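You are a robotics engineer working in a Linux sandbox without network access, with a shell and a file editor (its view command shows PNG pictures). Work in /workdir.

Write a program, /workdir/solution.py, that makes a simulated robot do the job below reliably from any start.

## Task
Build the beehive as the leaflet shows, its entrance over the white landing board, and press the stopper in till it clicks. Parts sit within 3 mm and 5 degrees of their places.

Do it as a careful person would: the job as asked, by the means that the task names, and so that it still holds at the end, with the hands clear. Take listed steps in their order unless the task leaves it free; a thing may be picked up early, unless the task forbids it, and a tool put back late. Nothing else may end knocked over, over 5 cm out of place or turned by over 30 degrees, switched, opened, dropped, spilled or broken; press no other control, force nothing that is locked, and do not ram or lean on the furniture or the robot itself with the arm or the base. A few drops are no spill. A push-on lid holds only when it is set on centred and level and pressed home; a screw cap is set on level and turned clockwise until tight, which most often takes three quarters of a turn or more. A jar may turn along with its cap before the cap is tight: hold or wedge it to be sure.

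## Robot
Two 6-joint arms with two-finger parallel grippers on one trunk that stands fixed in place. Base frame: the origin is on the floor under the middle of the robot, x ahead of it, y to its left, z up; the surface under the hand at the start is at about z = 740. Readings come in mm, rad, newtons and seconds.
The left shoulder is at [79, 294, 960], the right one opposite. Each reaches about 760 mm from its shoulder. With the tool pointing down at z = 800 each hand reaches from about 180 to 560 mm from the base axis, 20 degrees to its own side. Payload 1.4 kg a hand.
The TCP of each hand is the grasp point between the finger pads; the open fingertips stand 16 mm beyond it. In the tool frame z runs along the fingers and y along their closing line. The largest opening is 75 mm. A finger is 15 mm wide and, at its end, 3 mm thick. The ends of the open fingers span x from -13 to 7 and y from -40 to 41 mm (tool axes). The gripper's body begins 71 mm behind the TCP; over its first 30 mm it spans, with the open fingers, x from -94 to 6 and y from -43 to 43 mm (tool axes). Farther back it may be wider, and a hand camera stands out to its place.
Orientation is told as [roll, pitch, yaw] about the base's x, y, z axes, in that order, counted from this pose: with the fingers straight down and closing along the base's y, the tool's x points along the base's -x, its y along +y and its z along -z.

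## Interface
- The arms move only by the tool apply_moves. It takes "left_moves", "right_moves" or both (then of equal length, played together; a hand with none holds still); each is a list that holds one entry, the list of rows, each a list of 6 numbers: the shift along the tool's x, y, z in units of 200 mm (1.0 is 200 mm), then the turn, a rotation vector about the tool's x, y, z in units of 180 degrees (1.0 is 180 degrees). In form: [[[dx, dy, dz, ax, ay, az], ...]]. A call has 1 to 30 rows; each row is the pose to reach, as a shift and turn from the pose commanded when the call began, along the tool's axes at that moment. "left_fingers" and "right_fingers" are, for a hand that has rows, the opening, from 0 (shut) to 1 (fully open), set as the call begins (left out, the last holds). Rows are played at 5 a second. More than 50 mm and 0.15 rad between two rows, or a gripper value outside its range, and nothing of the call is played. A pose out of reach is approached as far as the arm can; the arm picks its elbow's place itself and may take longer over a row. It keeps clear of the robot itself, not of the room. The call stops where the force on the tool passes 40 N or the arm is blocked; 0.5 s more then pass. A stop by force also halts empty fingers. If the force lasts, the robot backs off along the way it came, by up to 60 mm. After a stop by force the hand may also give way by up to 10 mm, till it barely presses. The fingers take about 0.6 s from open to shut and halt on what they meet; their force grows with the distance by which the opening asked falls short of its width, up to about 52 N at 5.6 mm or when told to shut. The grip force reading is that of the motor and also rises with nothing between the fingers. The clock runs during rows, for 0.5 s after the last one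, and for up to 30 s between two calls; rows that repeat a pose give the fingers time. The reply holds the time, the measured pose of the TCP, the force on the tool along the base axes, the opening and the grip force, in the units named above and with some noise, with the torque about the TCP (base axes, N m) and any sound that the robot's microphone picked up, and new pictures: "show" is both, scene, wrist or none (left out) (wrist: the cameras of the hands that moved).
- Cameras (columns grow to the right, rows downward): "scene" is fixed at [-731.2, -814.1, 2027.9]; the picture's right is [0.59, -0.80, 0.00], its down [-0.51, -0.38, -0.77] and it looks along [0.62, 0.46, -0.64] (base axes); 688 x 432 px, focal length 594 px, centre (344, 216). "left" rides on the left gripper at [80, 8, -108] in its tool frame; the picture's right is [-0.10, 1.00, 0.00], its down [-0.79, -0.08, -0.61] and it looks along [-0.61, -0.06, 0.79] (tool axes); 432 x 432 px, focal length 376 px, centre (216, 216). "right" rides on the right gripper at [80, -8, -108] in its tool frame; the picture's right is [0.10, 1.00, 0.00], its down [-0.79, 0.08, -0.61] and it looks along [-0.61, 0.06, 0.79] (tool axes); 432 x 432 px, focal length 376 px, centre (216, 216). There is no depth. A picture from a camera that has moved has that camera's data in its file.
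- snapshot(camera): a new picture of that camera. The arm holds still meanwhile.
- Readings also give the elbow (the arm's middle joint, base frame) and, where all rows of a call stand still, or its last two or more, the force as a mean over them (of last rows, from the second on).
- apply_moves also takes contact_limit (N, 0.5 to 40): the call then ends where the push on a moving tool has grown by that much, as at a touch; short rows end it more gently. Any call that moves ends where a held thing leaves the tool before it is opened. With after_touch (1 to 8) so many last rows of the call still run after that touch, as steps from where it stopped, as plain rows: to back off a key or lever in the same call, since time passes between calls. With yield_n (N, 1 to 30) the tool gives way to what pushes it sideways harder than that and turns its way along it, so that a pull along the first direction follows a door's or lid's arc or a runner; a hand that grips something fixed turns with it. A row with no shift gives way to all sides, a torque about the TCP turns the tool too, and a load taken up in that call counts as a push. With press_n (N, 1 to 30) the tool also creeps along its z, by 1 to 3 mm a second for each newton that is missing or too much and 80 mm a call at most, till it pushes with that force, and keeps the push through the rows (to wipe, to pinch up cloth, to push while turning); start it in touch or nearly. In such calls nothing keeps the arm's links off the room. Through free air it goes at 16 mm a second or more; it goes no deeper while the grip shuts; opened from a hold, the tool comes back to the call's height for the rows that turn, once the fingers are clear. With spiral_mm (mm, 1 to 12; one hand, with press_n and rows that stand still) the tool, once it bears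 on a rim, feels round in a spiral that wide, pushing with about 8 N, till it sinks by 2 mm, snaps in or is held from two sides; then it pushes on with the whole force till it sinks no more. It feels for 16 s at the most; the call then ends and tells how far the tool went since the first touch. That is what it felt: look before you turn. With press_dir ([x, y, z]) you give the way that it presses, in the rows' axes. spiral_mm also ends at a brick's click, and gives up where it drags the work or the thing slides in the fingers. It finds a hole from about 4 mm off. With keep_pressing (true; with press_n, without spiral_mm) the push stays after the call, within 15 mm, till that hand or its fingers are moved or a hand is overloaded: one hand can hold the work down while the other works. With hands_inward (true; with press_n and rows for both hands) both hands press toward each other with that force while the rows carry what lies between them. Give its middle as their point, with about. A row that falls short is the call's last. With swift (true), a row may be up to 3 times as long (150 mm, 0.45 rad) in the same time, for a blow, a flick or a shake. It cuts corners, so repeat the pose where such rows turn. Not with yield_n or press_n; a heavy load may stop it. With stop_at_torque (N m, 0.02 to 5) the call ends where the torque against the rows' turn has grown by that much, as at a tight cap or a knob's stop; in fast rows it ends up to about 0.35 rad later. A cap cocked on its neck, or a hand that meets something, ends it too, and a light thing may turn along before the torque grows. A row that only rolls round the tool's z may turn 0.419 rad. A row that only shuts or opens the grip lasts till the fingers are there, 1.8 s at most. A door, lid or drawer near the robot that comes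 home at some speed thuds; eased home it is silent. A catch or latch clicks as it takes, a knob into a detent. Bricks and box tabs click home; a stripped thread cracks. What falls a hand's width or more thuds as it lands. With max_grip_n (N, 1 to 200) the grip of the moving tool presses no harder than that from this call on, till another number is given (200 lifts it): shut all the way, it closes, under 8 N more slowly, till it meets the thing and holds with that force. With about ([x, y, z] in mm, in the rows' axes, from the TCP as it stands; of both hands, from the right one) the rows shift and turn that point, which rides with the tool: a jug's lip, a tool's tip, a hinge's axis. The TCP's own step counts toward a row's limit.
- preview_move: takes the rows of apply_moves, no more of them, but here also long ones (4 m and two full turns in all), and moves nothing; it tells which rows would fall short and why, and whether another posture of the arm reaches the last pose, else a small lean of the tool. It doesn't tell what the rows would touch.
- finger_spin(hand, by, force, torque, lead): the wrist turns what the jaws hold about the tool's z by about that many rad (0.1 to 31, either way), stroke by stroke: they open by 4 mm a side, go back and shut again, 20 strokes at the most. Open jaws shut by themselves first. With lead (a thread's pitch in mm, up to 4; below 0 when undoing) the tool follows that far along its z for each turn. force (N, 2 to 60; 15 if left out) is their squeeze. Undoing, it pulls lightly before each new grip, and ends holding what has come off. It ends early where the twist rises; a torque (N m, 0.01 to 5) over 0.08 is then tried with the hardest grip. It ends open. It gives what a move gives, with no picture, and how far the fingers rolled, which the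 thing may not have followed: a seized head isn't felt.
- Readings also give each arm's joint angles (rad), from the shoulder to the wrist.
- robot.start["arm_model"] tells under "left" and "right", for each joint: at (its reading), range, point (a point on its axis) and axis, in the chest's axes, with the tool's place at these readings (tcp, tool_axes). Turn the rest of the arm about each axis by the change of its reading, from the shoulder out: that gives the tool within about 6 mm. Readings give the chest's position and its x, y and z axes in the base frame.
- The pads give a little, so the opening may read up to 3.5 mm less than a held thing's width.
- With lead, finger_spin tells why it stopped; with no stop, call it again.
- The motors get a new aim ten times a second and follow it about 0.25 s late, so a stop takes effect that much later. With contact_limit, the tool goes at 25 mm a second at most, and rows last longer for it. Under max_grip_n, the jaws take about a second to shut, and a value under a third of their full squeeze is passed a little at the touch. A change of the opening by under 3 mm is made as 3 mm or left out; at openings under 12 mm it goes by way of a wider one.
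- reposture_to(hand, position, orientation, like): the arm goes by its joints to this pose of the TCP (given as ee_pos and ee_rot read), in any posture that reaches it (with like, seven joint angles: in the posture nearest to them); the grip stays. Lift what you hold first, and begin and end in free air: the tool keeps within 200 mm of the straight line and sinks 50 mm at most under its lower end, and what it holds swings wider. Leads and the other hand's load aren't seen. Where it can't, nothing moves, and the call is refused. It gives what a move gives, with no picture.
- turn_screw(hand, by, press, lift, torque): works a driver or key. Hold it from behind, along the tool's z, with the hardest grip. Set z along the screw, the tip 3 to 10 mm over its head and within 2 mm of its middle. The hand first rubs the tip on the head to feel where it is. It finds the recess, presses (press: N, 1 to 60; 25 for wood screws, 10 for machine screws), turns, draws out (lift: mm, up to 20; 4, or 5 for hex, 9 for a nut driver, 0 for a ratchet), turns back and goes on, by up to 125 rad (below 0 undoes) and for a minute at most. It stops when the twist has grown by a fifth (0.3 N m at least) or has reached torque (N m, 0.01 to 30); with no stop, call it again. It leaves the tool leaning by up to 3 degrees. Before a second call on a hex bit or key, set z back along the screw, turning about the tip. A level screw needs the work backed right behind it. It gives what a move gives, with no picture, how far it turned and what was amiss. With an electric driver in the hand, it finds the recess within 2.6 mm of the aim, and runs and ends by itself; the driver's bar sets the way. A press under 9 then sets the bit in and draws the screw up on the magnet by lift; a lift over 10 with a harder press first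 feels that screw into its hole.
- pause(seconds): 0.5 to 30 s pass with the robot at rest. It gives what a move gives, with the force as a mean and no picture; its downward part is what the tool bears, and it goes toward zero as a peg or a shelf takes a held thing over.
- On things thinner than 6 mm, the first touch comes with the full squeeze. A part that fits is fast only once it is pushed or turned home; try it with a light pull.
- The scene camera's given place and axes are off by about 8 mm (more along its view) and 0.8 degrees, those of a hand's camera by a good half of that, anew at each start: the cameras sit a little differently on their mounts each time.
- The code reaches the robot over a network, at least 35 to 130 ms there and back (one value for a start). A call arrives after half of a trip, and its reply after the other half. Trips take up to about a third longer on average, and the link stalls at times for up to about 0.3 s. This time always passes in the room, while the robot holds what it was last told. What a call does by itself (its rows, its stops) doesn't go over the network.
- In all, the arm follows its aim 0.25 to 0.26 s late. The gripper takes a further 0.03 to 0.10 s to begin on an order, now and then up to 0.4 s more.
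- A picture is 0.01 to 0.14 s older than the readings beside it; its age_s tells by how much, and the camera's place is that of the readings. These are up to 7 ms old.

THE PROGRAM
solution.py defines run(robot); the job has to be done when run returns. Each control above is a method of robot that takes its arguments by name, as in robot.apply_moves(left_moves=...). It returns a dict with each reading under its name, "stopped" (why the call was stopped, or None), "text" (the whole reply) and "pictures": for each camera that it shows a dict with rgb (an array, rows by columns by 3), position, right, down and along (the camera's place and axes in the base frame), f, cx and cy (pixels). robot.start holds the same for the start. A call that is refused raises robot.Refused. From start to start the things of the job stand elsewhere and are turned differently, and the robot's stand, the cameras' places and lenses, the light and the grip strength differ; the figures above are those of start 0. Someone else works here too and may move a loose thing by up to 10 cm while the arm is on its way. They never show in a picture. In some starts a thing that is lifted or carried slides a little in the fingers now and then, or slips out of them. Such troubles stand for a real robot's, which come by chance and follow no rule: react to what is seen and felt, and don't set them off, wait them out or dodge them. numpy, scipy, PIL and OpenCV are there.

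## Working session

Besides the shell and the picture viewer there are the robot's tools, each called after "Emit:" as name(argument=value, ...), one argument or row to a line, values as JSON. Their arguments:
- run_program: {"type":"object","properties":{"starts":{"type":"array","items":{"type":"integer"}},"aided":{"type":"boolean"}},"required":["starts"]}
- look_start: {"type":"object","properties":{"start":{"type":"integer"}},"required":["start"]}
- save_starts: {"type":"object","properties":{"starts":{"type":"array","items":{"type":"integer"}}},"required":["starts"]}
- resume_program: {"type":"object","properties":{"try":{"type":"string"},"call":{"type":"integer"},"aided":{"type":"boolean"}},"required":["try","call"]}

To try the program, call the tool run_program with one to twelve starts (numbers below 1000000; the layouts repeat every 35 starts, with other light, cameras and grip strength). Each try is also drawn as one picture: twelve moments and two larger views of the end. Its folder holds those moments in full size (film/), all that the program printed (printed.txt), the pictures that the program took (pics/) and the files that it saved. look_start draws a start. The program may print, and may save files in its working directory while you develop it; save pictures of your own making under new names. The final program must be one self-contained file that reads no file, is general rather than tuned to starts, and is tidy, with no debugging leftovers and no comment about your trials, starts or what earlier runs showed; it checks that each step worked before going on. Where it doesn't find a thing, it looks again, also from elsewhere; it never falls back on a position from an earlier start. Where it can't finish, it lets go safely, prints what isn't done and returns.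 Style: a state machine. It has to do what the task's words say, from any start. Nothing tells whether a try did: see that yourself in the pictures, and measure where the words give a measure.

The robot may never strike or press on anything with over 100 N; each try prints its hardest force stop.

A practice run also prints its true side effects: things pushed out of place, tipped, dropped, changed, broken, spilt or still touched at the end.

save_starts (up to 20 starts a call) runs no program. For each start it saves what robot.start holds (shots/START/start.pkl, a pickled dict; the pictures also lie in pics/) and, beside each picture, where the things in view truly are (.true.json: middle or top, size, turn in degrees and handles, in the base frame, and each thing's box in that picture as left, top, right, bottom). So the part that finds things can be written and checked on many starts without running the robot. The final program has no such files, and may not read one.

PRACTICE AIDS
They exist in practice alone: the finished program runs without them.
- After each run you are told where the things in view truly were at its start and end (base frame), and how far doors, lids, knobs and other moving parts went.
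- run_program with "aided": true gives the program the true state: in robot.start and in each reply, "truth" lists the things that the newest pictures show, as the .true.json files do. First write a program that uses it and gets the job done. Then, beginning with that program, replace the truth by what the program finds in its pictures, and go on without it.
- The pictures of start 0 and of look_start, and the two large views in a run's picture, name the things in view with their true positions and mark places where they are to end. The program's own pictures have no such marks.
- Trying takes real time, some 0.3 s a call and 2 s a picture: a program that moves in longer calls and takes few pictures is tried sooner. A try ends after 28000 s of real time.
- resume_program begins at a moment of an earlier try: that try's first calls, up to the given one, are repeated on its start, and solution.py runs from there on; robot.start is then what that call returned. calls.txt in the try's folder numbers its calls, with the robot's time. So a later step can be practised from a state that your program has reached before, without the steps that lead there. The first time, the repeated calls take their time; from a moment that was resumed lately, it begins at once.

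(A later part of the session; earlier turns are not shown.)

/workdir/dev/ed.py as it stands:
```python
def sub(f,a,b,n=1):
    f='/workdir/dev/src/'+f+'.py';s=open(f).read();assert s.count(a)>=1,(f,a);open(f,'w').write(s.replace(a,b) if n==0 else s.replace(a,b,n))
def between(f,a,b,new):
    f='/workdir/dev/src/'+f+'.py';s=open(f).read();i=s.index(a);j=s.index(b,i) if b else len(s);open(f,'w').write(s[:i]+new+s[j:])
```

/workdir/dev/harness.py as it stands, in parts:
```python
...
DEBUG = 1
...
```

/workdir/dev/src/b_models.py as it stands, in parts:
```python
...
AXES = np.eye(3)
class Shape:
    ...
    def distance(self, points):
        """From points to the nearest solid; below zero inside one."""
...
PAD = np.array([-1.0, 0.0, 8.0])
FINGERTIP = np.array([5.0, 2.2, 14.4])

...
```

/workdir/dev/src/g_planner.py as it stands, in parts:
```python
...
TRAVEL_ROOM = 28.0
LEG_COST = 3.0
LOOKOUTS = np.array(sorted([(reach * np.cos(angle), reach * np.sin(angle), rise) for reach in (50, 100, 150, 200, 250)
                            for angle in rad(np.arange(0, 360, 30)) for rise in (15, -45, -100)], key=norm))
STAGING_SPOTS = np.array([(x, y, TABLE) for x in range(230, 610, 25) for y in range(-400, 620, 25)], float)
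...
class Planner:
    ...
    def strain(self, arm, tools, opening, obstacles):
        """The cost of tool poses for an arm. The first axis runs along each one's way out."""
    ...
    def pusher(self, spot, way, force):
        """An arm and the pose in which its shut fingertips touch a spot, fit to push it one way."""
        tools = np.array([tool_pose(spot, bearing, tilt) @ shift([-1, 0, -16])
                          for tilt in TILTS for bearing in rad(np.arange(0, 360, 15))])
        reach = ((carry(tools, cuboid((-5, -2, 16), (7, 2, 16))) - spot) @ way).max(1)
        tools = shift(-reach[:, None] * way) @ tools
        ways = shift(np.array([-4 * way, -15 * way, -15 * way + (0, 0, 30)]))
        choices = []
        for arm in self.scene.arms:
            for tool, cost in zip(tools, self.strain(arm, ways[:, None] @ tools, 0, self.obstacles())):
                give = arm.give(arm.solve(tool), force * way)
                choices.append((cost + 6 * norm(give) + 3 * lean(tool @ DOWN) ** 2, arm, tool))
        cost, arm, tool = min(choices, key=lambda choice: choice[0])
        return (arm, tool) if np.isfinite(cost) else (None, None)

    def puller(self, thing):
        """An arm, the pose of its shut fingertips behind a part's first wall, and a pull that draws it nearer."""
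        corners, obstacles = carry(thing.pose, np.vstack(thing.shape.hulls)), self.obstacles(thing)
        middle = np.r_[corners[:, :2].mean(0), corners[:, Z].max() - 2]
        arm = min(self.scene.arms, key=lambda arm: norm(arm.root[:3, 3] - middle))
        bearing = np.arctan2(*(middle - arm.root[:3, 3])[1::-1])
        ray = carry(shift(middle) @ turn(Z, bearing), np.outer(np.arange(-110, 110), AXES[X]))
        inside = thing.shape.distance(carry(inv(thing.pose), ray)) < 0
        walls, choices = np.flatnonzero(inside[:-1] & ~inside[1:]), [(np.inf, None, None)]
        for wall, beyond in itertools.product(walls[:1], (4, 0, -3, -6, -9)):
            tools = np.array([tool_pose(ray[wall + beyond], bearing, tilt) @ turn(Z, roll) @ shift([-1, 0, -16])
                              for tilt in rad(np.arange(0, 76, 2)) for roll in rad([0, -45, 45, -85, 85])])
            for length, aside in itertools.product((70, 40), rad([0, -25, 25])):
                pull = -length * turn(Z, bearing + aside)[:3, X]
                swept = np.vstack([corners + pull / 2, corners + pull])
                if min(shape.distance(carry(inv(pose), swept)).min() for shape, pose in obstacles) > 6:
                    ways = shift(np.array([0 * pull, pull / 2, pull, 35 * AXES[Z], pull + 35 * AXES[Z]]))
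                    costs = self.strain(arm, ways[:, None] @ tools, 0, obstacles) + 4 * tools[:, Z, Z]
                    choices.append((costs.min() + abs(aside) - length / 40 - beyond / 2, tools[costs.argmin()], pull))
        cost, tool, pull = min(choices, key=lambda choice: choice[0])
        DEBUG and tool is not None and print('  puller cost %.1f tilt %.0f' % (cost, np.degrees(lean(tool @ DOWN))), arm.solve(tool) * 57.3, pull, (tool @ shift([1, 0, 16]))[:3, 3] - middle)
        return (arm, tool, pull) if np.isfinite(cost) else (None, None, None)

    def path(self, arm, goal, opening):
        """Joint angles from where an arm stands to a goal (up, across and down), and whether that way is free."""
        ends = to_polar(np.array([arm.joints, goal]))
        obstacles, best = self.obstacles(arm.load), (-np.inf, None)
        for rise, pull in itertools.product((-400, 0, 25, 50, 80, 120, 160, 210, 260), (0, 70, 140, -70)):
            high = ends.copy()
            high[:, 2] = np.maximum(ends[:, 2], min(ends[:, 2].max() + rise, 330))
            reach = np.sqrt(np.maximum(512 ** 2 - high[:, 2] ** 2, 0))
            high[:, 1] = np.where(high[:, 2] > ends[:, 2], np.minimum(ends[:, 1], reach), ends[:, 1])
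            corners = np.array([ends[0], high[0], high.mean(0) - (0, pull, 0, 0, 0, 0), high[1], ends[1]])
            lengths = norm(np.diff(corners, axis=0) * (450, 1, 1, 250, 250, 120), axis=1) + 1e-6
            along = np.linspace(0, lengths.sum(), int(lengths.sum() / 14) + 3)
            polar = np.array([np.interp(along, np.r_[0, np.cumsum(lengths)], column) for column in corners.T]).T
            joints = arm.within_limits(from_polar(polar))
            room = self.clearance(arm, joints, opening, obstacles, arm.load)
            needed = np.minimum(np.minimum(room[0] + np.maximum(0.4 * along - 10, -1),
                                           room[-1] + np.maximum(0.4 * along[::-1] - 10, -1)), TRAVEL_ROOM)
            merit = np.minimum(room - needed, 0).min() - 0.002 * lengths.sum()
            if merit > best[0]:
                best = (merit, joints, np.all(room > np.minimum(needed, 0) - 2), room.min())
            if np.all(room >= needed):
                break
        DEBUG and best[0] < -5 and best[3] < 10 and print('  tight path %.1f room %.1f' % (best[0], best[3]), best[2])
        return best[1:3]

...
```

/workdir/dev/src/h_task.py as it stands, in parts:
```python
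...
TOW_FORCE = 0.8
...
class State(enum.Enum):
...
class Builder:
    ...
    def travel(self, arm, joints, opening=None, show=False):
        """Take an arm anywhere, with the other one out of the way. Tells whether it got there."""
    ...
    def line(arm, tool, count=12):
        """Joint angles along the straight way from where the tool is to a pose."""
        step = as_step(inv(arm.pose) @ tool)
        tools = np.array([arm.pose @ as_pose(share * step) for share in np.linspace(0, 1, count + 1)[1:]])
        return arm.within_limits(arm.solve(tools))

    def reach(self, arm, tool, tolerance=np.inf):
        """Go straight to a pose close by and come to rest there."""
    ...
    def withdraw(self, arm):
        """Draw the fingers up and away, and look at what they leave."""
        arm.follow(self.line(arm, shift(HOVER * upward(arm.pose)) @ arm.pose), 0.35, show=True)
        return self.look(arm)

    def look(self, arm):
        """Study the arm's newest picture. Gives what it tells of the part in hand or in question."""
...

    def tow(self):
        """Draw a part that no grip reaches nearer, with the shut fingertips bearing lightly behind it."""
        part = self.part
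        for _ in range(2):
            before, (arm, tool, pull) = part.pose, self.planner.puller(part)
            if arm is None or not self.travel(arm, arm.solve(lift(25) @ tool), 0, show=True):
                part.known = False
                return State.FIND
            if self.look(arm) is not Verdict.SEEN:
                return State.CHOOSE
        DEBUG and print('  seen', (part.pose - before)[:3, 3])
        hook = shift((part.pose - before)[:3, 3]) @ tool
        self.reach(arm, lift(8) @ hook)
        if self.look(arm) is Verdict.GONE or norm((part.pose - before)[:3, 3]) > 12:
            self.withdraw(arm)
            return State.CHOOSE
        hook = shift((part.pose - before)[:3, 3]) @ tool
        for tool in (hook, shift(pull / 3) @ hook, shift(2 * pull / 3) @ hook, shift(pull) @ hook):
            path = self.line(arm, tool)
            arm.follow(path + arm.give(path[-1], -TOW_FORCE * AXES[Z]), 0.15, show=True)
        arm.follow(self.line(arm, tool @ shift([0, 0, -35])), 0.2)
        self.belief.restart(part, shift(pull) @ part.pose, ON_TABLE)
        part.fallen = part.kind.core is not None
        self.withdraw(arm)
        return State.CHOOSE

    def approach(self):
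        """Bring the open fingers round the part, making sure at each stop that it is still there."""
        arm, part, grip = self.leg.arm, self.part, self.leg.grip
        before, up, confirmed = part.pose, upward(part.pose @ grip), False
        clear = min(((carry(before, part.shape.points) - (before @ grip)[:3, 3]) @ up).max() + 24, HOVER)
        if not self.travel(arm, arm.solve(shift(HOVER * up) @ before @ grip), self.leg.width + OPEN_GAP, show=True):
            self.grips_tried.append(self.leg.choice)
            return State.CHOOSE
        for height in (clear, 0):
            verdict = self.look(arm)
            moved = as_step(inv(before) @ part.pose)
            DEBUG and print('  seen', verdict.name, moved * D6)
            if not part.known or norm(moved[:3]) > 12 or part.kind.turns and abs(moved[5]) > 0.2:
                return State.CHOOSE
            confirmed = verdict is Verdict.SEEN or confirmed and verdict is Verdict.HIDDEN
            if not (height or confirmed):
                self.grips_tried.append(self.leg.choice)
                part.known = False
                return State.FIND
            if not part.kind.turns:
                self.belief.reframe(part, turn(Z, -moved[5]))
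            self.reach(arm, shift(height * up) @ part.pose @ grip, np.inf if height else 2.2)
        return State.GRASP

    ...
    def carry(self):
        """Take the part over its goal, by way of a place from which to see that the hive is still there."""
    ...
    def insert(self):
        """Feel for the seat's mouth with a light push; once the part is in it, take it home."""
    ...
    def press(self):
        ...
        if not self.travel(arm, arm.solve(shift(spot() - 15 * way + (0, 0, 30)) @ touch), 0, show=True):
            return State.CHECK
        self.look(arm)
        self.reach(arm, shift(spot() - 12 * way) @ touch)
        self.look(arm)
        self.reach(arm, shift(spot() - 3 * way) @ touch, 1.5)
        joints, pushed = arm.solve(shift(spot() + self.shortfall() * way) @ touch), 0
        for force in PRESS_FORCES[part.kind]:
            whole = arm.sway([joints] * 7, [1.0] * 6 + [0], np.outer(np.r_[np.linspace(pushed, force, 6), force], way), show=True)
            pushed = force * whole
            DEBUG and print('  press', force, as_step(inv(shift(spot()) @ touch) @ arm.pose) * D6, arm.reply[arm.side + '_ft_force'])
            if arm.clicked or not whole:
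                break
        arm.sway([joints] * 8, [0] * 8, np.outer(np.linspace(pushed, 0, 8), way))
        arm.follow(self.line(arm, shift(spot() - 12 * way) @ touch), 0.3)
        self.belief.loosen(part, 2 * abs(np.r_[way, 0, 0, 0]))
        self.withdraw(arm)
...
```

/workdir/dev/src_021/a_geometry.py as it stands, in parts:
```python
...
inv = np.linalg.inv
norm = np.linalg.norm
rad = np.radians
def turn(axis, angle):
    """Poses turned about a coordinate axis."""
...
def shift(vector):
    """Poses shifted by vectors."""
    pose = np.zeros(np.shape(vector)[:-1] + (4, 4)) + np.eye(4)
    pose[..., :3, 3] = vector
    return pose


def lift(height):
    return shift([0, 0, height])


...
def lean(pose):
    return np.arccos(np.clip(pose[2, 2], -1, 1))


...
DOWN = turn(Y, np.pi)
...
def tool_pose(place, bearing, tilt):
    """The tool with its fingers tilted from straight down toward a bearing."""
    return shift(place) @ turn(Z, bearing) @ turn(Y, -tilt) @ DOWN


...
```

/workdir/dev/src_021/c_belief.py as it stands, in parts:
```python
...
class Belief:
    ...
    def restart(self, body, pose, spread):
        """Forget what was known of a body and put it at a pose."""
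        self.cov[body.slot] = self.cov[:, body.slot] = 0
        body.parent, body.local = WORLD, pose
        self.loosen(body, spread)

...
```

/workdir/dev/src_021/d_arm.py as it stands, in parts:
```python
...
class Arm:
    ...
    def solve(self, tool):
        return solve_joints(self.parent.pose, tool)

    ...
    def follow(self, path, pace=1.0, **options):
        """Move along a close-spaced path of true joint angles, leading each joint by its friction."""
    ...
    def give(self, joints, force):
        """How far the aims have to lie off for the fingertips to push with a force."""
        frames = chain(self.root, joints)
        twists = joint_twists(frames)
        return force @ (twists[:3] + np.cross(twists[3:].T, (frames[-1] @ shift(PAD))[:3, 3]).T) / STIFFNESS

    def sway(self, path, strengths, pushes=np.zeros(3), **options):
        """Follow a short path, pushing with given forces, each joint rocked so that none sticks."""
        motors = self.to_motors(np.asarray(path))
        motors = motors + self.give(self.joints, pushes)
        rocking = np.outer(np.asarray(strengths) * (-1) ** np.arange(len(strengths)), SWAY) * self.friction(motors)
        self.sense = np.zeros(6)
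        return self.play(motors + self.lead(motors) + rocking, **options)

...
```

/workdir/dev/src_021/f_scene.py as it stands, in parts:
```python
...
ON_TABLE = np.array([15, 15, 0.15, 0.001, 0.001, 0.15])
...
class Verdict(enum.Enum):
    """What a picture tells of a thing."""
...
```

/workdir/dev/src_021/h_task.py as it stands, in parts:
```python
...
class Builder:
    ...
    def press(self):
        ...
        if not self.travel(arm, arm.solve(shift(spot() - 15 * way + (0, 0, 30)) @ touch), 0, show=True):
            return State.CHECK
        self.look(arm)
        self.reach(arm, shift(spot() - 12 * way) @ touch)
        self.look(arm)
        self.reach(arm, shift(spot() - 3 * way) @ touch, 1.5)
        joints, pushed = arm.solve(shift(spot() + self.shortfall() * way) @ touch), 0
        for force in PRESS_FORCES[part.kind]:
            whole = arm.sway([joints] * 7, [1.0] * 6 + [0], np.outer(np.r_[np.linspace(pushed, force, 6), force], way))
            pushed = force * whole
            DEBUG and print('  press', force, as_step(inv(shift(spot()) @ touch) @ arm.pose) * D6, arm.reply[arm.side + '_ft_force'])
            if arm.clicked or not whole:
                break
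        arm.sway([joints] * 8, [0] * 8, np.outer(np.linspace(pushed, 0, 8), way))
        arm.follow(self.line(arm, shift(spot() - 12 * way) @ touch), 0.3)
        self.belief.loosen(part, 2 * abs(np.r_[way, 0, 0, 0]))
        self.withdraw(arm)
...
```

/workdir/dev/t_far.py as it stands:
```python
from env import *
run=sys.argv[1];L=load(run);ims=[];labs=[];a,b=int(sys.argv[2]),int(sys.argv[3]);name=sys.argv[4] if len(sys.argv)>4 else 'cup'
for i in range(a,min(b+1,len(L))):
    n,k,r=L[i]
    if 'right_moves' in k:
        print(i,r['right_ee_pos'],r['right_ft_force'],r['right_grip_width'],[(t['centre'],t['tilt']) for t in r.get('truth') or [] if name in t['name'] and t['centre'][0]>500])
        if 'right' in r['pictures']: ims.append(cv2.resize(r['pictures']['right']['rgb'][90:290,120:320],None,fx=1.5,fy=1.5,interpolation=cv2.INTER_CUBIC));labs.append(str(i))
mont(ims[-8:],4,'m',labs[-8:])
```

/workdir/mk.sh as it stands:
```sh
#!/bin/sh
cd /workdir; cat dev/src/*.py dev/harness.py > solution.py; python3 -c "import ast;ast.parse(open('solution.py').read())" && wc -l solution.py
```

```bash
cd /workdir/dev; python3 - <<'E'
from ed import *
between('g_planner','    def puller(self, thing):','    def path(self','''    def puller(self, thing):
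        """An arm and the first and last pose of a pull, with its shut fingertips behind a part's first wall."""
        corners, obstacles = carry(thing.pose, np.vstack(thing.shape.hulls)), self.obstacles(thing)
        middle = np.r_[corners[:, :2].mean(0), corners[:, Z].max() - 2]
        arm = min(self.scene.arms, key=lambda arm: norm(arm.root[:3, 3] - middle))
        bearing = np.arctan2(*(middle - arm.root[:3, 3])[1::-1])
        ray = carry(shift(middle) @ turn(Z, bearing), np.outer(np.arange(-110, 110), AXES[X]))
        inside = thing.shape.distance(carry(inv(thing.pose), ray)) < 0
        walls, choices = np.flatnonzero(inside[:-1] & ~inside[1:]), [(np.inf, None)]
        tilts, rolls = (grid.ravel() for grid in np.meshgrid(rad(np.arange(0, 76, 2)), rad([0, -45, 45, -85, 85])))
        for wall, beyond, length, aside in itertools.product(walls[:1], (4, 0, -4, -8, -12), PULLS, rad([0, -25, 25])):
            pull = -length * turn(Z, bearing + aside)[:3, X]
            swept = np.vstack([corners + pull / 2, corners + pull])
            if min(shape.distance(carry(inv(pose), swept)).min() for shape, pose in obstacles) > 6:
                ways = np.array([tool_pose(ray[wall + beyond] + share * (pull - (0, 0, 4)), bearing,
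                                           tilts * (1 - share * length / 250)) @ turn(Z, rolls) @ shift(-SHUT_TIP)
                                 for share in (0, 0.5, 1)])
                costs = self.strain(arm, np.vstack([ways, lift(25) @ ways]), 0, obstacles) + 4 * ways[0, :, Z, Z]
                choices.append((costs.min() + abs(aside) - length / 15 - beyond / 3, ways[::2, costs.argmin()]))
        cost, tools = min(choices, key=lambda choice: choice[0])
        DEBUG and tools is not None and print('  puller cost %.1f tilt %.0f' % (cost, np.degrees(lean(tools[0] @ DOWN))), arm.solve(tools[0]) * 57.3, (tools @ shift(SHUT_TIP))[:, :3, 3] - middle)
        return (arm, tools) if np.isfinite(cost) else (None, None)

''')
sub('g_planner','LEG_COST = 3.0\n','LEG_COST = 3.0\nPULLS = (100, 70, 40)\n')
sub('g_planner','shift([-1, 0, -16])','shift(-SHUT_TIP)')
sub('b_models','FINGERTIP = np','SHUT_TIP = np.array([1.0, 0.0, 16.0])\nFINGERTIP = np')
between('h_task','    def tow(self):','    def approach(self)','''    def tow(self):
        """Draw a part that no grip reaches nearer, with the shut fingertips bearing lightly behind it."""
        part = self.part
        for _ in range(2):
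            before, (arm, tools) = part.pose, self.planner.puller(part)
            if arm is None or not self.travel(arm, arm.solve(lift(25) @ tools[0]), 0, show=True):
                part.known = False
                return State.FIND
            if self.look(arm) is not Verdict.SEEN or norm((part.pose - before)[:3, 3]) > 30:
                return State.CHOOSE
        DEBUG and print('  seen', (part.pose - before)[:3, 3])
        self.reach(arm, lift(8) @ shift((part.pose - before)[:3, 3]) @ tools[0])
        if self.look(arm) is not Verdict.GONE and norm((part.pose - before)[:3, 3]) < 12:
            first, last = shift((part.pose - before)[:3, 3]) @ tools
            for tool in (first, last):
                path = self.line(arm, tool)
                arm.follow(path + arm.give(path[-1], -TOW_FORCE * AXES[Z]), 0.15, show=True)
            path = self.line(arm, last @ shift([0, 0, -25]))
            arm.sway(path, [1.5] * len(path), show=True)
            self.belief.restart(part, shift((last - first)[:3, 3] * (1, 1, 0)) @ part.pose, ON_TABLE)
            part.fallen = part.kind.core is not None
        self.withdraw(arm)
        return State.CHOOSE

''')
E
cd ..; ./mk.sh; echo "GRASP 176" > dev/stop.txt
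```

```text
2206 solution.py
```

Emit:
resume_program(
  try="021_start21",
  call=175,
  aided=true,
)

```text
start 21: the program ran to its end; ended at 540 s after 25 calls; force stops 0; side effects: none; picture: runs/031_start21/film.png
truly, at the start (base frame, mm): hive floor middle [462.0, 112.0, 759.0], turned -91.0 degrees; yellow nest box middle [337.0, 314.0, 770.0], turned 157.0 degrees; entrance spout middle [468.0, -371.0, 753.0], turned 172.0 degrees; brood divider middle [346.0, -140.0, 752.0], turned -9.0 degrees; green brood box middle [540.0, 292.0, 770.0], turned -92.0 degrees; blue honey box middle [514.0, 580.0, 763.0], turned 20.0 degrees; feeder cup middle [249.0, 71.0, 753.0], turned 20.0 degrees; feeder cup middle [788.0, -148.0, 753.0], turned -38.0 degrees; red hive roof middle [545.0, -123.0, 758.0], turned -86.0 degrees; vent stopper middle [417.0, -234.0, 753.0], turned 12.0 degrees; stopper holder middle [470.0, -295.0, 748.0], turned -90.0 degrees
truly, at the end (base frame, mm): hive floor middle [462.0, 112.0, 759.0], turned -91.0 degrees; yellow nest box middle [477.0, 112.0, 798.0], turned -91.0 degrees; entrance spout middle [406.0, 113.0, 791.0], turned -91.0 degrees; brood divider middle [478.0, 112.0, 822.0], turned 89.0 degrees; green brood box middle [477.0, 112.0, 848.0], turned -91.0 degrees; blue honey box middle [477.0, 112.0, 891.0], turned -91.0 degrees; feeder cup middle [249.0, 71.0, 753.0], turned 20.0 degrees; feeder cup middle [678.0, -171.0, 754.0], turned -66.0 degrees; red hive roof middle [545.0, -123.0, 758.0], turned -86.0 degrees; vent stopper middle [417.0, -234.0, 753.0], turned 12.0 degrees; stopper holder middle [470.0, -295.0, 748.0], turned -90.0 degrees; sealed honey jar middle [825.0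, -380.0, 785.0], turned -90.0 degrees; sealed honey jar middle [810.0, -470.0, 785.0], turned -75.0 degrees; leaflet middle [789.0, 135.0, 873.0], turned -96.0 degrees
<run_path>.SystemExit_
real 97 cpu 17 sim 539.7 calls 201 pics 112
```

```bash
cd /workdir; cut -c1-200 runs/031_start21/out.txt | grep -v "^  allows\|^  mouth\|^  home" | head -50; cd dev; python3 t_far.py 031_start21 178 187 2>&1 | tail -10
```

```text
resumed /workdir/runs/021_start21 175 0.9
CHECK #175 t=462 
  check ['S'] [-0.7  0.2 -0.   0.  -0.  -0.3] | true [0. 0. 0.] yaw 0 tilt 0
CHOOSE #175 t=462 
TOW #175 t=462 
  puller cost -3.3 tilt 72 [   6.8   93.1  -55.6 -108.8    4.7  -83.7] [[  1.    0.2   0. ]
 [-97.  -20.   -4. ]]
  tight path -9.8 room 2.4 True
  puller cost -4.3 tilt 72 [   6.9   94.3  -58.4 -107.2    4.7  -83.7] [[  4.9   1.    0. ]
 [-93.  -19.2  -4. ]]
  seen [-0.6  0.1  0. ]
   ELSEWHERE call 183 feeder cup [760.0, -157.0, 754.0] -70.0 90 was [[789.0, -149.0, 754.0]]
CHOOSE #186 t=490 
TOW #186 t=490 
  puller cost -9.9 tilt 60 [ 15.5  84.2 -49.4 -94.1  -3.3  82.7] [[ 16.7   3.4   0. ]
 [-81.3 -16.6  -4. ]]
  puller cost -9.9 tilt 60 [ 15.6  84.3 -49.5 -94.   -3.3  82.7] [[ 16.7   3.4   0. ]
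 [-81.3 -16.6  -4. ]]
  seen [ 0.2  0.  -0. ]
   ELSEWHERE call 193 feeder cup [679.0, -174.0, 754.0] -69.0 91 was [[760.0, -157.0, 754.0]]
CHOOSE #195 t=520 
  plan cost 9.5 right tilt 35 hold 1 to [280.  -38.5]
APPROACH #195 t=520 feeder cup
  seen SEEN [ 0.1 -0.   0.1  0.  -0.1 -0. ]
  seen SEEN [-0.2  0.1  0.   0.   0.   0. ]
GRASP #200 t=540 
Traceback (most recent call last):
  File "solution.py", line 2180, in run
    if got: got[0].run(got[1])
            ~~~~~~~~~~^^^^^^^^
  File "solution.py", line 1692, in run
    DEBUG and TRACE(self, state)
              ~~~~~^^^^^^^^^^^^^
  File "solution.py", line 2205, in TRACE
    if stop and state.name == stop[0] and len(REC.log) > int(stop[1]): raise SystemExit_()
                                                                       ^^^^^^^^^^^^^^^^^^^
<run_path>.SystemExit_
real 97 cpu 17 sim 539.7 calls 201 pics 112
178 [785.5, -153.1, 799.5] [-16.1, -1.8, 5.5] 0.0 [([788.0, -148.0, 753.0], 0)]
179 [786.3, -151.8, 796.9] [0.1, -0.5, 0.4] 0.0 [([788.0, -148.0, 753.0], 0)]
180 [786.7, -150.7, 778.6] [-13.2, -1.3, 5.5] 0.0 [([788.0, -148.0, 753.0], 0)]
181 [786.8, -151.3, 773.6] [-5.5, 0.0, 2.3] 0.0 [([788.0, -148.0, 753.0], 0)]
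182 [785.1, -154.5, 769.4] [4.2, 2.1, 1.0] 0.0 [([789.0, -149.0, 754.0], 1)]
183 [688.5, -178.1, 767.7] [12.7, 1.2, -4.1] 0.0 [([760.0, -157.0, 754.0], 90)]
184 [685.5, -178.4, 764.9] [3.9, -0.2, -2.2] 0.0 [([760.0, -157.0, 754.0], 90)]
185 [677.7, -183.5, 797.2] [5.8, 1.1, -4.0] 0.0 [([760.0, -157.0, 754.0], 90)]
186 [643.8, -197.5, 842.7] [7.9, 1.3, -2.0] 0.0 [([760.0, -157.0, 754.0], 90)]
187 [737.5, -181.2, 874.2] [-1.5, -0.2, -0.2] 0.0 [([760.0, -157.0, 754.0], 90)]
```

```bash
cd /workdir; : > dev/stop.txt; python3 - <<'E'
import sys; sys.path.insert(0,'/workdir/dev')
from ed import *
sub('h_task',"-TOW_FORCE * AXES[Z]), 0.15, show=True)","-TOW_FORCE * AXES[Z]), 0.15)")
sub('h_task',"arm.sway(path, [1.5] * len(path), show=True)","arm.sway(path, [1.5] * len(path))")
sub('h_task',"force], way), show=True)","force], way))")
E
./mk.sh
```

```text
2206 solution.py
```

Emit:
run_program(
  starts=[26,7,8,10,16,19,61,56],
  aided=true,
)

```text
start 26: the program ran to its end; ended at 623 s after 231 calls; force stops 0; side effects: none; picture: runs/032_start26/film.png
truly, at the start (base frame, mm): hive floor middle [385.0, 60.0, 759.0], turned 169.0 degrees; yellow nest box middle [350.0, 310.0, 770.0], turned 128.0 degrees; entrance spout middle [693.0, -192.0, 753.0], turned 60.0 degrees; brood divider middle [495.0, -178.0, 752.0], turned 143.0 degrees; green brood box middle [555.0, 304.0, 770.0], turned -87.0 degrees; blue honey box middle [598.0, 548.0, 763.0], turned -58.0 degrees; feeder cup middle [566.0, -328.0, 753.0], turned -91.0 degrees; feeder cup middle [318.0, -239.0, 753.0], turned -42.0 degrees; red hive roof middle [623.0, -457.0, 758.0], turned 160.0 degrees; vent stopper middle [362.0, -420.0, 753.0], turned 62.0 degrees; stopper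 holder middle [470.0, -345.0, 748.0], turned -90.0 degrees
truly, at the end (base frame, mm): hive floor middle [385.0, 60.0, 759.0], turned 169.0 degrees; yellow nest box middle [383.0, 45.0, 798.0], turned 169.0 degrees; entrance spout middle [396.0, 115.0, 791.0], turned 169.0 degrees; brood divider middle [383.0, 44.0, 822.0], turned 169.0 degrees; green brood box middle [382.0, 45.0, 848.0], turned 169.0 degrees; blue honey box middle [382.0, 44.0, 891.0], turned 169.0 degrees; feeder cup middle [406.0, 40.0, 887.0], turned -70.0 degrees; feeder cup middle [358.0, 48.0, 887.0], turned -39.0 degrees; red hive roof middle [616.0, -452.0, 758.0], turned 159.0 degrees; vent stopper middle [362.0, -420.0, 753.0], turned 62.0 degrees; stopper holder middle [470.0, -345.0, 748.0], turned -90.0 degrees
Not done: vent stopper is not in its place.
real 930 cpu 123 sim 622.8 calls 232 pics 118

start 7: the program ran to its end; ended at 533 s after 223 calls; force stops 0; side effects: none; picture: runs/032_start7/film.png
truly, at the start (base frame, mm): hive floor middle [359.0, 60.0, 759.0], turned -80.0 degrees; yellow nest box middle [231.0, 260.0, 770.0], turned -86.0 degrees; entrance spout middle [307.0, -179.0, 753.0], turned -6.0 degrees; brood divider middle [225.0, -306.0, 752.0], turned 164.0 degrees; green brood box middle [442.0, 288.0, 770.0], turned -104.0 degrees; blue honey box middle [443.0, 513.0, 763.0], turned 7.0 degrees; feeder cup middle [326.0, -99.0, 753.0], turned 82.0 degrees; feeder cup middle [521.0, -402.0, 753.0], turned -29.0 degrees; red hive roof middle [474.0, -135.0, 758.0], turned -92.0 degrees; vent stopper middle [321.0, -401.0, 753.0], turned 93.0 degrees; stopper holder middle [370.0, -345.0, 748.0], turned -90.0 degrees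; leaflet middle [682.0, 139.0, 873.0], turned -85.0 degrees
truly, at the end (base frame, mm): hive floor middle [360.0, 60.0, 759.0], turned -80.0 degrees; yellow nest box middle [375.0, 63.0, 798.0], turned -80.0 degrees; entrance spout middle [304.0, 50.0, 791.0], turned -81.0 degrees; green brood box middle [375.0, 63.0, 848.0], turned -80.0 degrees; red hive roof middle [374.0, 61.0, 922.0], turned -80.0 degrees; vent stopper middle [374.0, 61.0, 924.0], turned 178.0 degrees; stopper holder middle [370.0, -345.0, 748.0], turned -90.0 degrees
FINISH #221 t=529 
real 836 cpu 46 sim 533.0 calls 224 pics 111

start 8: the program ran to its end; ended at 595 s after 249 calls; force stops 0; side effects: none; picture: runs/032_start8/film.png
truly, at the start (base frame, mm): hive floor middle [308.0, 175.0, 759.0], turned -179.0 degrees; yellow nest box middle [353.0, 376.0, 770.0], turned -91.0 degrees; entrance spout middle [542.0, -262.0, 753.0], turned -173.0 degrees; brood divider middle [303.0, -74.0, 752.0], turned -64.0 degrees; green brood box middle [541.0, 325.0, 770.0], turned -90.0 degrees; blue honey box middle [414.0, 554.0, 763.0], turned 94.0 degrees; feeder cup middle [440.0, -341.0, 753.0], turned -47.0 degrees; feeder cup middle [479.0, -183.0, 753.0], turned 20.0 degrees; red hive roof middle [504.0, -35.0, 758.0], turned -92.0 degrees; vent stopper middle [647.0, -58.0, 753.0], turned 89.0 degrees; stopper holder middle [420.0, -245.0, 748.0], turned -90.0 degrees
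truly, at the end (base frame, mm): hive floor middle [308.0, 175.0, 759.0], turned -179.0 degrees; yellow nest box middle [308.0, 159.0, 798.0], turned -179.0 degrees; entrance spout middle [307.0, 231.0, 791.0], turned -179.0 degrees; green brood box middle [308.0, 159.0, 848.0], turned -179.0 degrees; blue honey box middle [308.0, 159.0, 891.0], turned 1.0 degrees; red hive roof middle [307.0, 158.0, 922.0], turned -179.0 degrees; vent stopper middle [307.0, 158.0, 924.0], turned 125.0 degrees; stopper holder middle [420.0, -245.0, 748.0], turned -90.0 degrees
FINISH #247 t=591 
real 892 cpu 54 sim 594.6 calls 250 pics 118

start 10: the program ran to its end; ended at 501 s after 211 calls; force stops 0; side effects: none; picture: runs/032_start10/film.png
truly, at the start (base frame, mm): hive floor middle [430.0, 39.0, 759.0], turned -86.0 degrees; yellow nest box middle [393.0, 263.0, 770.0], turned 85.0 degrees; entrance spout middle [535.0, -432.0, 753.0], turned 149.0 degrees; brood divider middle [377.0, -189.0, 752.0], turned -108.0 degrees; green brood box middle [559.0, 273.0, 770.0], turned -90.0 degrees; blue honey box middle [437.0, 462.0, 763.0], turned 97.0 degrees; feeder cup middle [620.0, -321.0, 753.0], turned -174.0 degrees; feeder cup middle [370.0, -328.0, 753.0], turned -11.0 degrees; red hive roof middle [541.0, -188.0, 758.0], turned -88.0 degrees; vent stopper middle [545.0, -362.0, 753.0], turned 155.0 degrees; stopper holder middle [470.0, -345.0, 748.0], turned -90.0 degrees
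truly, at the end (base frame, mm): hive floor middle [430.0, 39.0, 759.0], turned -86.0 degrees; yellow nest box middle [445.0, 40.0, 798.0], turned -86.0 degrees; entrance spout middle [373.0, 35.0, 791.0], turned -87.0 degrees; green brood box middle [444.0, 40.0, 848.0], turned -86.0 degrees; blue honey box middle [444.0, 40.0, 891.0], turned -86.0 degrees; red hive roof middle [444.0, 40.0, 922.0], turned -86.0 degrees; vent stopper middle [444.0, 40.0, 924.0], turned -142.0 degrees; stopper holder middle [470.0, -345.0, 748.0], turned -90.0 degrees
FINISH #209 t=497 
real 784 cpu 37 sim 501.4 calls 212 pics 109

start 16: the program ran to its end; ended at 554 s after 229 calls; force stops 0; side effects: none; picture: runs/032_start16/film.png
truly, at the start (base frame, mm): hive floor middle [340.0, 120.0, 759.0], turned -90.0 degrees; yellow nest box middle [242.0, 315.0, 770.0], turned -73.0 degrees; entrance spout middle [293.0, -2.0, 753.0], turned -168.0 degrees; brood divider middle [243.0, -217.0, 752.0], turned -23.0 degrees; green brood box middle [487.0, 345.0, 770.0], turned 15.0 degrees; blue honey box middle [390.0, 578.0, 763.0], turned -24.0 degrees; feeder cup middle [203.0, -88.0, 753.0], turned 12.0 degrees; feeder cup middle [487.0, -237.0, 753.0], turned -138.0 degrees; red hive roof middle [491.0, -73.0, 758.0], turned -94.0 degrees; vent stopper middle [662.0, -171.0, 753.0], turned -3.0 degrees; stopper holder middle [370.0, -295.0, 748.0], turned -90.0 degrees; leaflet middle [698.0, 108.0, 873.0], turned -88.0 degrees
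truly, at the end (base frame, mm): hive floor middle [340.0, 120.0, 759.0], turned -90.0 degrees; yellow nest box middle [355.0, 120.0, 798.0], turned -90.0 degrees; entrance spout middle [284.0, 120.0, 791.0], turned -89.0 degrees; green brood box middle [355.0, 120.0, 848.0], turned -90.0 degrees; red hive roof middle [354.0, 120.0, 922.0], turned -90.0 degrees; vent stopper middle [354.0, 120.0, 924.0], turned -3.0 degrees; stopper holder middle [370.0, -295.0, 748.0], turned -90.0 degrees
FINISH #227 t=550 
real 908 cpu 57 sim 553.5 calls 230 pics 113

start 19: the program ran to its end; ended at 569 s after 246 calls; force stops 0; side effects: none; picture: runs/032_start19/film.png
truly, at the start (base frame, mm): hive floor middle [371.0, 63.0, 759.0], turned 98.0 degrees; yellow nest box middle [289.0, 287.0, 770.0], turned -102.0 degrees; entrance spout middle [318.0, -98.0, 753.0], turned 74.0 degrees; brood divider middle [263.0, -254.0, 752.0], turned 4.0 degrees; green brood box middle [465.0, 270.0, 770.0], turned -90.0 degrees; blue honey box middle [327.0, 523.0, 763.0], turned 83.0 degrees; feeder cup middle [617.0, -280.0, 753.0], turned 68.0 degrees; feeder cup middle [220.0, -136.0, 753.0], turned 53.0 degrees; red hive roof middle [443.0, -163.0, 758.0], turned -93.0 degrees; stopper holder middle [370.0, -345.0, 748.0], turned -90.0 degrees; leaflet middle [670.0, 81.0, 873.0], turned -95.0 degrees
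truly, at the end (base frame, mm): hive floor middle [371.0, 63.0, 759.0], turned 98.0 degrees; yellow nest box middle [356.0, 61.0, 798.0], turned 98.0 degrees; green brood box middle [356.0, 61.0, 848.0], turned -82.0 degrees; blue honey box middle [356.0, 60.0, 891.0], turned -82.0 degrees; red hive roof middle [355.0, 60.0, 922.0], turned -82.0 degrees; vent stopper middle [355.0, 60.0, 924.0], turned 110.0 degrees; stopper holder middle [370.0, -345.0, 748.0], turned -90.0 degrees
FINISH #244 t=565 
real 884 cpu 49 sim 569.2 calls 247 pics 125

start 61: the program ran to its end; ended at 615 s after 247 calls; force stops 0; side effects: none; picture: runs/032_start61/film.png
truly, at the start (base frame, mm): hive floor middle [385.0, 60.0, 759.0], turned 169.0 degrees; yellow nest box middle [350.0, 310.0, 770.0], turned 128.0 degrees; entrance spout middle [693.0, -192.0, 753.0], turned 60.0 degrees; brood divider middle [495.0, -178.0, 752.0], turned 143.0 degrees; green brood box middle [555.0, 304.0, 770.0], turned -87.0 degrees; blue honey box middle [598.0, 548.0, 763.0], turned -58.0 degrees; feeder cup middle [566.0, -328.0, 753.0], turned -91.0 degrees; feeder cup middle [318.0, -239.0, 753.0], turned -42.0 degrees; red hive roof middle [623.0, -457.0, 758.0], turned 160.0 degrees; vent stopper middle [362.0, -420.0, 753.0], turned 62.0 degrees; stopper holder middle [470.0, -345.0, 748.0], turned -90.0 degrees
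truly, at the end (base frame, mm): hive floor middle [385.0, 60.0, 759.0], turned 169.0 degrees; yellow nest box middle [382.0, 45.0, 798.0], turned 169.0 degrees; entrance spout middle [396.0, 115.0, 791.0], turned 169.0 degrees; green brood box middle [382.0, 44.0, 848.0], turned 169.0 degrees; red hive roof middle [382.0, 43.0, 922.0], turned 169.0 degrees; vent stopper middle [382.0, 43.0, 924.0], turned 127.0 degrees; stopper holder middle [466.0, -343.0, 748.0], turned -95.0 degrees
FINISH #245 t=611 
real 963 cpu 75 sim 615.4 calls 248 pics 120

start 56: the program ran to its end; ended at 781 s after 315 calls; force stops 0; side effects: none; picture: runs/032_start56/film.png
truly, at the start (base frame, mm): hive floor middle [462.0, 112.0, 759.0], turned -91.0 degrees; yellow nest box middle [337.0, 314.0, 770.0], turned 157.0 degrees; entrance spout middle [468.0, -371.0, 753.0], turned 172.0 degrees; brood divider middle [346.0, -140.0, 752.0], turned -9.0 degrees; green brood box middle [540.0, 292.0, 770.0], turned -92.0 degrees; blue honey box middle [514.0, 580.0, 763.0], turned 20.0 degrees; feeder cup middle [249.0, 71.0, 753.0], turned 20.0 degrees; feeder cup middle [788.0, -148.0, 753.0], turned -38.0 degrees; red hive roof middle [545.0, -123.0, 758.0], turned -86.0 degrees; vent stopper middle [417.0, -234.0, 753.0], turned 12.0 degrees; stopper holder middle [470.0, -295.0, 748.0], turned -90.0 degrees
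truly, at the end (base frame, mm): hive floor middle [462.0, 112.0, 759.0], turned -91.0 degrees; yellow nest box middle [477.0, 112.0, 798.0], turned -91.0 degrees; entrance spout middle [406.0, 113.0, 791.0], turned -90.0 degrees; green brood box middle [477.0, 113.0, 848.0], turned -91.0 degrees; blue honey box middle [476.0, 112.0, 891.0], turned -91.0 degrees; red hive roof middle [476.0, 112.0, 922.0], turned -91.0 degrees; vent stopper middle [476.0, 112.0, 924.0], turned 53.0 degrees; stopper holder middle [470.0, -295.0, 748.0], turned -90.0 degrees
FINISH #313 t=777 
real 1169 cpu 92 sim 781.2 calls 316 pics 154
```

```bash
cd /workdir; for s in 26 61; do echo == $s; awk '/APPROACH.*feeder cup/{n++} n>=2' runs/032_start$s/out.txt | cut -c1-170 | grep -v "^  allows\|^  mouth\|^  home\|^  align" | sed -n '12,60p'; done; grep -c "" runs/032_*/out.txt; grep "NOTE\|LOST\|PARK" runs/032_start{7,8,10,16,19,56}/out.txt | cut -c1-150
```

```text
== 26
CHECK #174 t=416 
  check ['S'] [ 1.5  0.1 -0.2  0.2 -0.2  0. ] | true [0.6 0.4 0.1] yaw -59 tilt 0
CHOOSE #174 t=416 
TOW #174 t=416 
  puller cost -11.4 tilt 12 [ -9.8  67.4 -44.2 -34.5  -1.1  79.4] [[ -32.8    9.1    0. ]
 [-108.7   74.2   -4. ]]
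  puller cost -11.4 tilt 12 [ -9.8  67.3 -43.9 -34.7  -1.2  79.4] [[ -32.8    9.1    0. ]
 [-108.7   74.1   -4. ]]
  seen [-0.  0.  0.]
CHOOSE #182 t=447 
FIND #182 t=447 
CHOOSE #184 t=453 
TOW #184 t=453 
  puller cost -11.4 tilt 12 [-19.4  67.1 -43.6 -34.9   0.7 -81. ] [[ -32.8    9.     0. ]
 [-108.9   73.8   -4. ]]
  puller cost -11.4 tilt 12 [ -9.7  67.  -43.3 -34.9  -1.3  79.4] [[ -32.8    9.1    0. ]
 [-108.9   73.9   -4. ]]
  seen [-0.8  0.2  0.1]
CHOOSE #193 t=488 
FIND #193 t=488 
CHOOSE #194 t=492 
TOW #194 t=492 
  puller cost -11.4 tilt 12 [ -9.7  66.2 -41.7 -35.6  -1.3  79.4] [[ -32.8    9.1    0. ]
 [-108.8   74.    -4. ]]
  puller cost -11.4 tilt 12 [ -9.7  65.9 -41.2 -35.9  -1.3  79.4] [[ -32.8    9.1    0. ]
 [-108.8   74.    -4. ]]
  seen [-0.2  0.   0. ]
CHOOSE #202 t=520 
FIND #202 t=520 
CHOOSE #204 t=527 
TOW #204 t=527 
  puller cost -11.4 tilt 12 [ -9.4  66.9 -43.  -35.   -1.4  79.4] [[ -32.8    8.9    0. ]
 [-109.2   73.4   -4. ]]
  puller cost -11.4 tilt 10 [-19.6  67.7 -45.1 -31.9   0.4 -80.9] [[ -32.8    9.1    0. ]
 [-108.8   74.1   -4. ]]
  seen [-0.3 -0.1  0. ]
CHOOSE #213 t=562 
TOW #213 t=562 
  puller cost -11.4 tilt 10 [-19.5  67.4 -44.6 -32.1   0.4 -80.9] [[ -32.8    9.1    0. ]
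 [-108.9   73.9   -4. ]]
  puller cost -11.4 tilt 10 [-19.5  67.2 -44.3 -32.2   0.4 -80.9] [[ -32.8    9.     0. ]
 [-108.9   73.9   -4. ]]
  seen [-0.1 -0.   0. ]
CHOOSE #221 t=590 
TOW #221 t=590 
  puller cost -11.4 tilt 10 [-19.5  67.6 -45.  -31.9   0.4 -80.9] [[ -32.8    9.     0. ]
 [-108.9   73.9   -4. ]]
  puller cost -11.4 tilt 10 [-19.5  67.3 -44.3 -32.2   0.4 -80.9] [[ -32.8    9.     0. ]
 [-108.9   73.8   -4. ]]
== 61
CHECK #181 t=434 
  check ['S'] [ 1.1 -0.6 -0.1  0.3 -0.   0. ] | true [ 0.3 -0.7  0.1] yaw -57 tilt 0
CHOOSE #181 t=434 
TOW #181 t=434 
  puller cost -11.4 tilt 12 [-19.9  66.9 -43.3 -35.    0.8 -81.1] [[ -32.7    9.3    0. ]
 [-108.3   74.8   -4. ]]
  puller cost -11.4 tilt 12 [-10.1  67.2 -43.9 -34.6  -1.2  79.3] [[ -32.7    9.3    0. ]
 [-108.2   74.9   -4. ]]
  seen [-0.5 -0.3  0. ]
CHOOSE #190 t=472 
FIND #190 t=472 
CHOOSE #191 t=475 
TOW #191 t=475 
  puller cost -11.4 tilt 12 [-10.1  66.4 -42.3 -35.4  -1.2  79.2] [[ -32.7    9.4    0. ]
 [-108.1   75.    -4. ]]
  puller cost -11.4 tilt 12 [-10.1  66.3 -42.  -35.6  -1.2  79.3] [[ -32.7    9.4    0. ]
 [-108.2   75.    -4. ]]
  seen [-0.1 -0.  -0. ]
   ELSEWHERE call 197 red hive roof [552.0, -426.0, 758.0] 164.0 0 was [[621.0, -456.0, 758.0]]
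CHOOSE #199 t=504 
  plan cost 4.5 right tilt 22 hold 1 to seat
APPROACH #199 t=504 red hive roof
  seen SEEN [ 0.4  1.6 -0.   0.   0.  -0.1]
  seen SEEN [ 0.3  2.8 -0.  -0.  -0.   0.1]
GRASP #204 t=514 
  off grip SEEN [-0.6 -1.   0.9  0.1 -0.1 -0.2]
  in hand SEEN 17.6 [ 0.5 -0.3 -0.5 -0.2 -0.1  0.2]
CARRY #206 t=517 
  carried True [ 100.  -173.2   15. ] SEEN ['H', 'H', 'H', 'H'] [ 0.  0.  0.  0. -0. -0.]
ALIGN #208 t=528 
INSERT #210 t=531 
RELEASE #212 t=537 
CHECK #215 t=543 
  check ['S'] [-0.2  0.9 -0.3  0.4 -0.3 -0.1] | true [-0.2  1.   0. ] yaw 0 tilt 0
CHOOSE #215 t=543 
  plan cost 3.9 right tilt 22 hold 0 to seat
APPROACH #215 t=543 vent stopper
  seen SEEN [ 0.1  0.2  0.   0.  -0.   0. ]
  seen SEEN [ 0.1  0.2  0.   0.  -0.  -1. ]
GRASP #220 t=555 
  off grip SEEN [ 0.3  0.4  0.2 -0.4  0.  -0.2]
  in hand SEEN 24.5 [-0.2  0.  -0.3  0.1  0.3 -0.2]
CARRY #222 t=559 
  carried True [0. 0. 0.] SEEN ['H', 'H', 'H', 'H', 'S'] [-0.2  0.1  0.   0.   0.   0.1]
ALIGN #223 t=565 
INSERT #225 t=569 
RELEASE #227 t=575 
CHECK #230 t=580 
  check ['S'] [ 0.5 -0.5  1.2  0.2 -0.5  0. ] | true [0. 0. 1.] yaw -42 tilt 0
runs/032_start10/out.txt:219
runs/032_start16/out.txt:241
runs/032_start19/out.txt:267
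runs/032_start26/out.txt:251
runs/032_start56/out.txt:339
runs/032_start61/out.txt:273
runs/032_start7/out.txt:220
runs/032_start8/out.txt:271
runs/032_start7/out.txt:   NOTE call 218 heard: snap
runs/032_start8/out.txt:   NOTE call 244 heard: snap
runs/032_start10/out.txt:   NOTE call 206 heard: snap
runs/032_start16/out.txt:   NOTE call 224 heard: snap
runs/032_start19/out.txt:PARK #115 t=270 
runs/032_start19/out.txt:   NOTE call 241 heard: snap
runs/032_start56/out.txt:PARK #101 t=247 
runs/032_start56/out.txt:   NOTE call 310 heard: snap
```

```bash
cd /workdir/dev; python3 - <<'E'
from ed import *
between('g_planner','    def puller(self, thing):','        cost, tools = min(choices, key=lambda choice: choice[0])\n        DEBUG and tools','''    def puller(self, thing):
        """An arm and the first and last pose of a pull, with its shut fingertips behind a part's first wall."""
        points, obstacles = carry(thing.pose, thing.shape.points), self.obstacles(thing)
        middle = np.r_[points[:, :2].mean(0), carry(thing.pose, np.vstack(thing.shape.hulls))[:, Z].max() - 2]
        arm = min(self.scene.arms, key=lambda arm: norm(arm.root[:3, 3] - middle))
        bearing = np.arctan2(*(middle - arm.root[:3, 3])[1::-1])
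        outward = turn(Z, bearing)[:3, X]
        ray = middle + np.outer(np.arange(-110, 110), outward)
        inside = thing.shape.distance(carry(inv(thing.pose), ray)) < 0
        walls, choices = ray[:-1][inside[:-1] & ~inside[1:]], [(np.inf, None)]
        tilts, rolls = (grid.ravel() for grid in np.meshgrid(rad(np.arange(0, 76, 2)), rad([0, -45, 45, -85, 85])))
        # The steeper the fingers stand, the deeper they can reach down behind the wall.
        dips = np.outer(np.cos(tilts) ** 4, 7 * outward - 9 * AXES[Z])
        for wall, beyond, length, aside in itertools.product(walls[:1], (4, 0, -4, -8, -12), PULLS, rad([0, -25, 25])):
            pull = -length * turn(Z, bearing + aside)[:3, X]
            swept = np.vstack([points + pull / 2, points + 1.15 * pull])
            if min(shape.distance(carry(inv(pose), swept)).min() for shape, pose in obstacles) > 10:
                ways = np.array([tool_pose(wall + beyond * outward + dips + share * (pull - (0, 0, 3)), bearing,
                                           tilts * (1 - share * length / 250)) @ turn(Z, rolls) @ shift(-SHUT_TIP)
                                 for share in (0, 0.5, 1)])
                costs = self.strain(arm, np.vstack([ways, lift(30) @ ways]), 0, obstacles) + 4 * ways[0, :, Z, Z]
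                choices.append((costs.min() + abs(aside) - length / 15 - beyond / 3, ways[::2, costs.argmin()]))
''')
sub('h_task',"arm.solve(lift(25) @ tools[0])","arm.solve(lift(30) @ tools[0])")
E
cd ..; ./mk.sh; echo 032_start26 >> dev/resume.txt; echo 032_start56 >> dev/resume.txt; grep -A12 "^TOW" runs/032_start56/out.txt | cut -c1-150 | head -40
```

```text
2209 solution.py
TOW #167 t=400 
  puller cost -3.9 tilt 72 [   6.9   95.5  -60.7 -106.1    4.5  -83.8] [[  4.9   1.    0. ]
 [-93.1 -18.9  -4. ]]
  tight path -9.0 room 2.5 True
  puller cost -5.9 tilt 74 [   6.9   96.4  -60.5 -109.2    4.5  -84. ] [[ 12.7   2.6   0. ]
 [-85.3 -17.3  -4. ]]
  seen [-0.1  0.1  0. ]
   ELSEWHERE call 175 feeder cup [753.0, -159.0, 754.0] -74.0 90 was [[788.0, -150.0, 753.0]]
CHOOSE #178 t=430 
TOW #178 t=430 
  puller cost -10.2 tilt 54 [ 15.7  82.7 -50.6 -85.1  -3.2  82.3] [[ 16.7   3.4   0. ]
 [-81.3 -16.5  -4. ]]
  puller cost -10.1 tilt 56 [ 15.6  82.3 -48.  -89.4  -3.2  82.4] [[ 16.7   3.4   0. ]
 [-81.3 -16.5  -4. ]]
  seen [ 0.2  0.  -0. ]
CHOOSE #187 t=459 
  plan cost 8.2 right tilt -24 hold 4 to [257.4 -76.4]
APPROACH #187 t=459 feeder cup
  seen SEEN [  7.3  12.8 -61.   70.7  67.  -67. ]
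CHOOSE #188 t=470 
  plan cost 9.6 right tilt -24 hold 3 to [361.8 -86.7]
APPROACH #188 t=470 feeder cup
```

Emit:
resume_program(
  try="032_start26",
  call=174,
  aided=true,
)

```text
start 26: the program ran to its end; ended at 552 s after 59 calls; force stops 0; side effects: none; picture: runs/033_start26/film.png
truly, at the start (base frame, mm): hive floor middle [385.0, 60.0, 759.0], turned 169.0 degrees; yellow nest box middle [350.0, 310.0, 770.0], turned 128.0 degrees; entrance spout middle [693.0, -192.0, 753.0], turned 60.0 degrees; brood divider middle [495.0, -178.0, 752.0], turned 143.0 degrees; green brood box middle [555.0, 304.0, 770.0], turned -87.0 degrees; blue honey box middle [598.0, 548.0, 763.0], turned -58.0 degrees; feeder cup middle [566.0, -328.0, 753.0], turned -91.0 degrees; feeder cup middle [318.0, -239.0, 753.0], turned -42.0 degrees; red hive roof middle [623.0, -457.0, 758.0], turned 160.0 degrees; vent stopper middle [362.0, -420.0, 753.0], turned 62.0 degrees; stopper holder middle [470.0, -345.0, 748.0], turned -90.0 degrees
truly, at the end (base frame, mm): hive floor middle [385.0, 60.0, 759.0], turned 169.0 degrees; yellow nest box middle [383.0, 45.0, 798.0], turned 169.0 degrees; entrance spout middle [396.0, 115.0, 791.0], turned 169.0 degrees; green brood box middle [382.0, 44.0, 848.0], turned 169.0 degrees; blue honey box middle [382.0, 44.0, 891.0], turned 169.0 degrees; red hive roof middle [381.0, 44.0, 922.0], turned 169.0 degrees; vent stopper middle [381.0, 44.0, 924.0], turned 132.0 degrees; stopper holder middle [470.0, -345.0, 748.0], turned -90.0 degrees
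FINISH #231 t=548 
real 286 cpu 11 sim 552.4 calls 234 pics 116
```

```bash
cd /workdir; cut -c1-200 runs/033_start26/out.txt | grep -v "^  allows\|^  mouth\|^  home" | head -30
```

```text
resumed /workdir/runs/032_start26 174 0.3
CHECK #174 t=416 
  check ['S'] [ 1.5  0.1 -0.2  0.2 -0.2  0. ] | true [0.6 0.4 0.1] yaw -59 tilt 0
CHOOSE #174 t=416 
TOW #174 t=416 
  puller cost -7.8 tilt 14 [ -9.8  67.1 -41.3 -39.1  -1.3  79.4] [[-26.8   7.5  -8. ]
 [-65.3  18.2 -11. ]]
  puller cost -7.8 tilt 14 [ -9.8  67.1 -41.2 -39.2  -1.3  79.4] [[-26.8   7.5  -8. ]
 [-65.3  18.2 -11. ]]
  seen [-0.1  0.   0. ]
   ELSEWHERE call 180 red hive roof [601.0, -452.0, 758.0] 160.0 0 was [[623.0, -457.0, 758.0]]
CHOOSE #182 t=438 
  plan cost 6.3 right tilt 28 hold 1 to seat
APPROACH #182 t=438 red hive roof
  seen SEEN [ 0.   0.1 -0.   0.  -0.  -0.2]
  seen SEEN [-0.  -0.   0.   0.  -0.  -0.3]
GRASP #189 t=452 
  off grip SEEN [-0.4 -1.3 -1.2  0.3 -0.1  0.1]
  in hand SEEN 17.7 [ 0.3 -0.4  0.2 -0.3 -0.1  0. ]
CARRY #191 t=456 
  carried True [ 100.  -173.2   15. ] SEEN ['H', 'H', 'H', 'H'] [ 0. -0.  0.  0. -0.  0.]
ALIGN #193 t=465 
  align  S H [-0.3 -0.2 12.7  0.   0.1 -0.1] +- [0.8 1.  0.8] | true [ 0.  0. 13.] yaw 0 tilt 0
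INSERT #195 t=469 
RELEASE #197 t=474 
CHECK #200 t=479 
  check ['S'] [ 0.4  0.7 -0.1  0.3  0.   0. ] | true [0. 0. 0.] yaw 0 tilt 0
CHOOSE #200 t=479 
  plan cost 3.9 right tilt 22 hold 0 to seat
APPROACH #200 t=479 vent stopper
```

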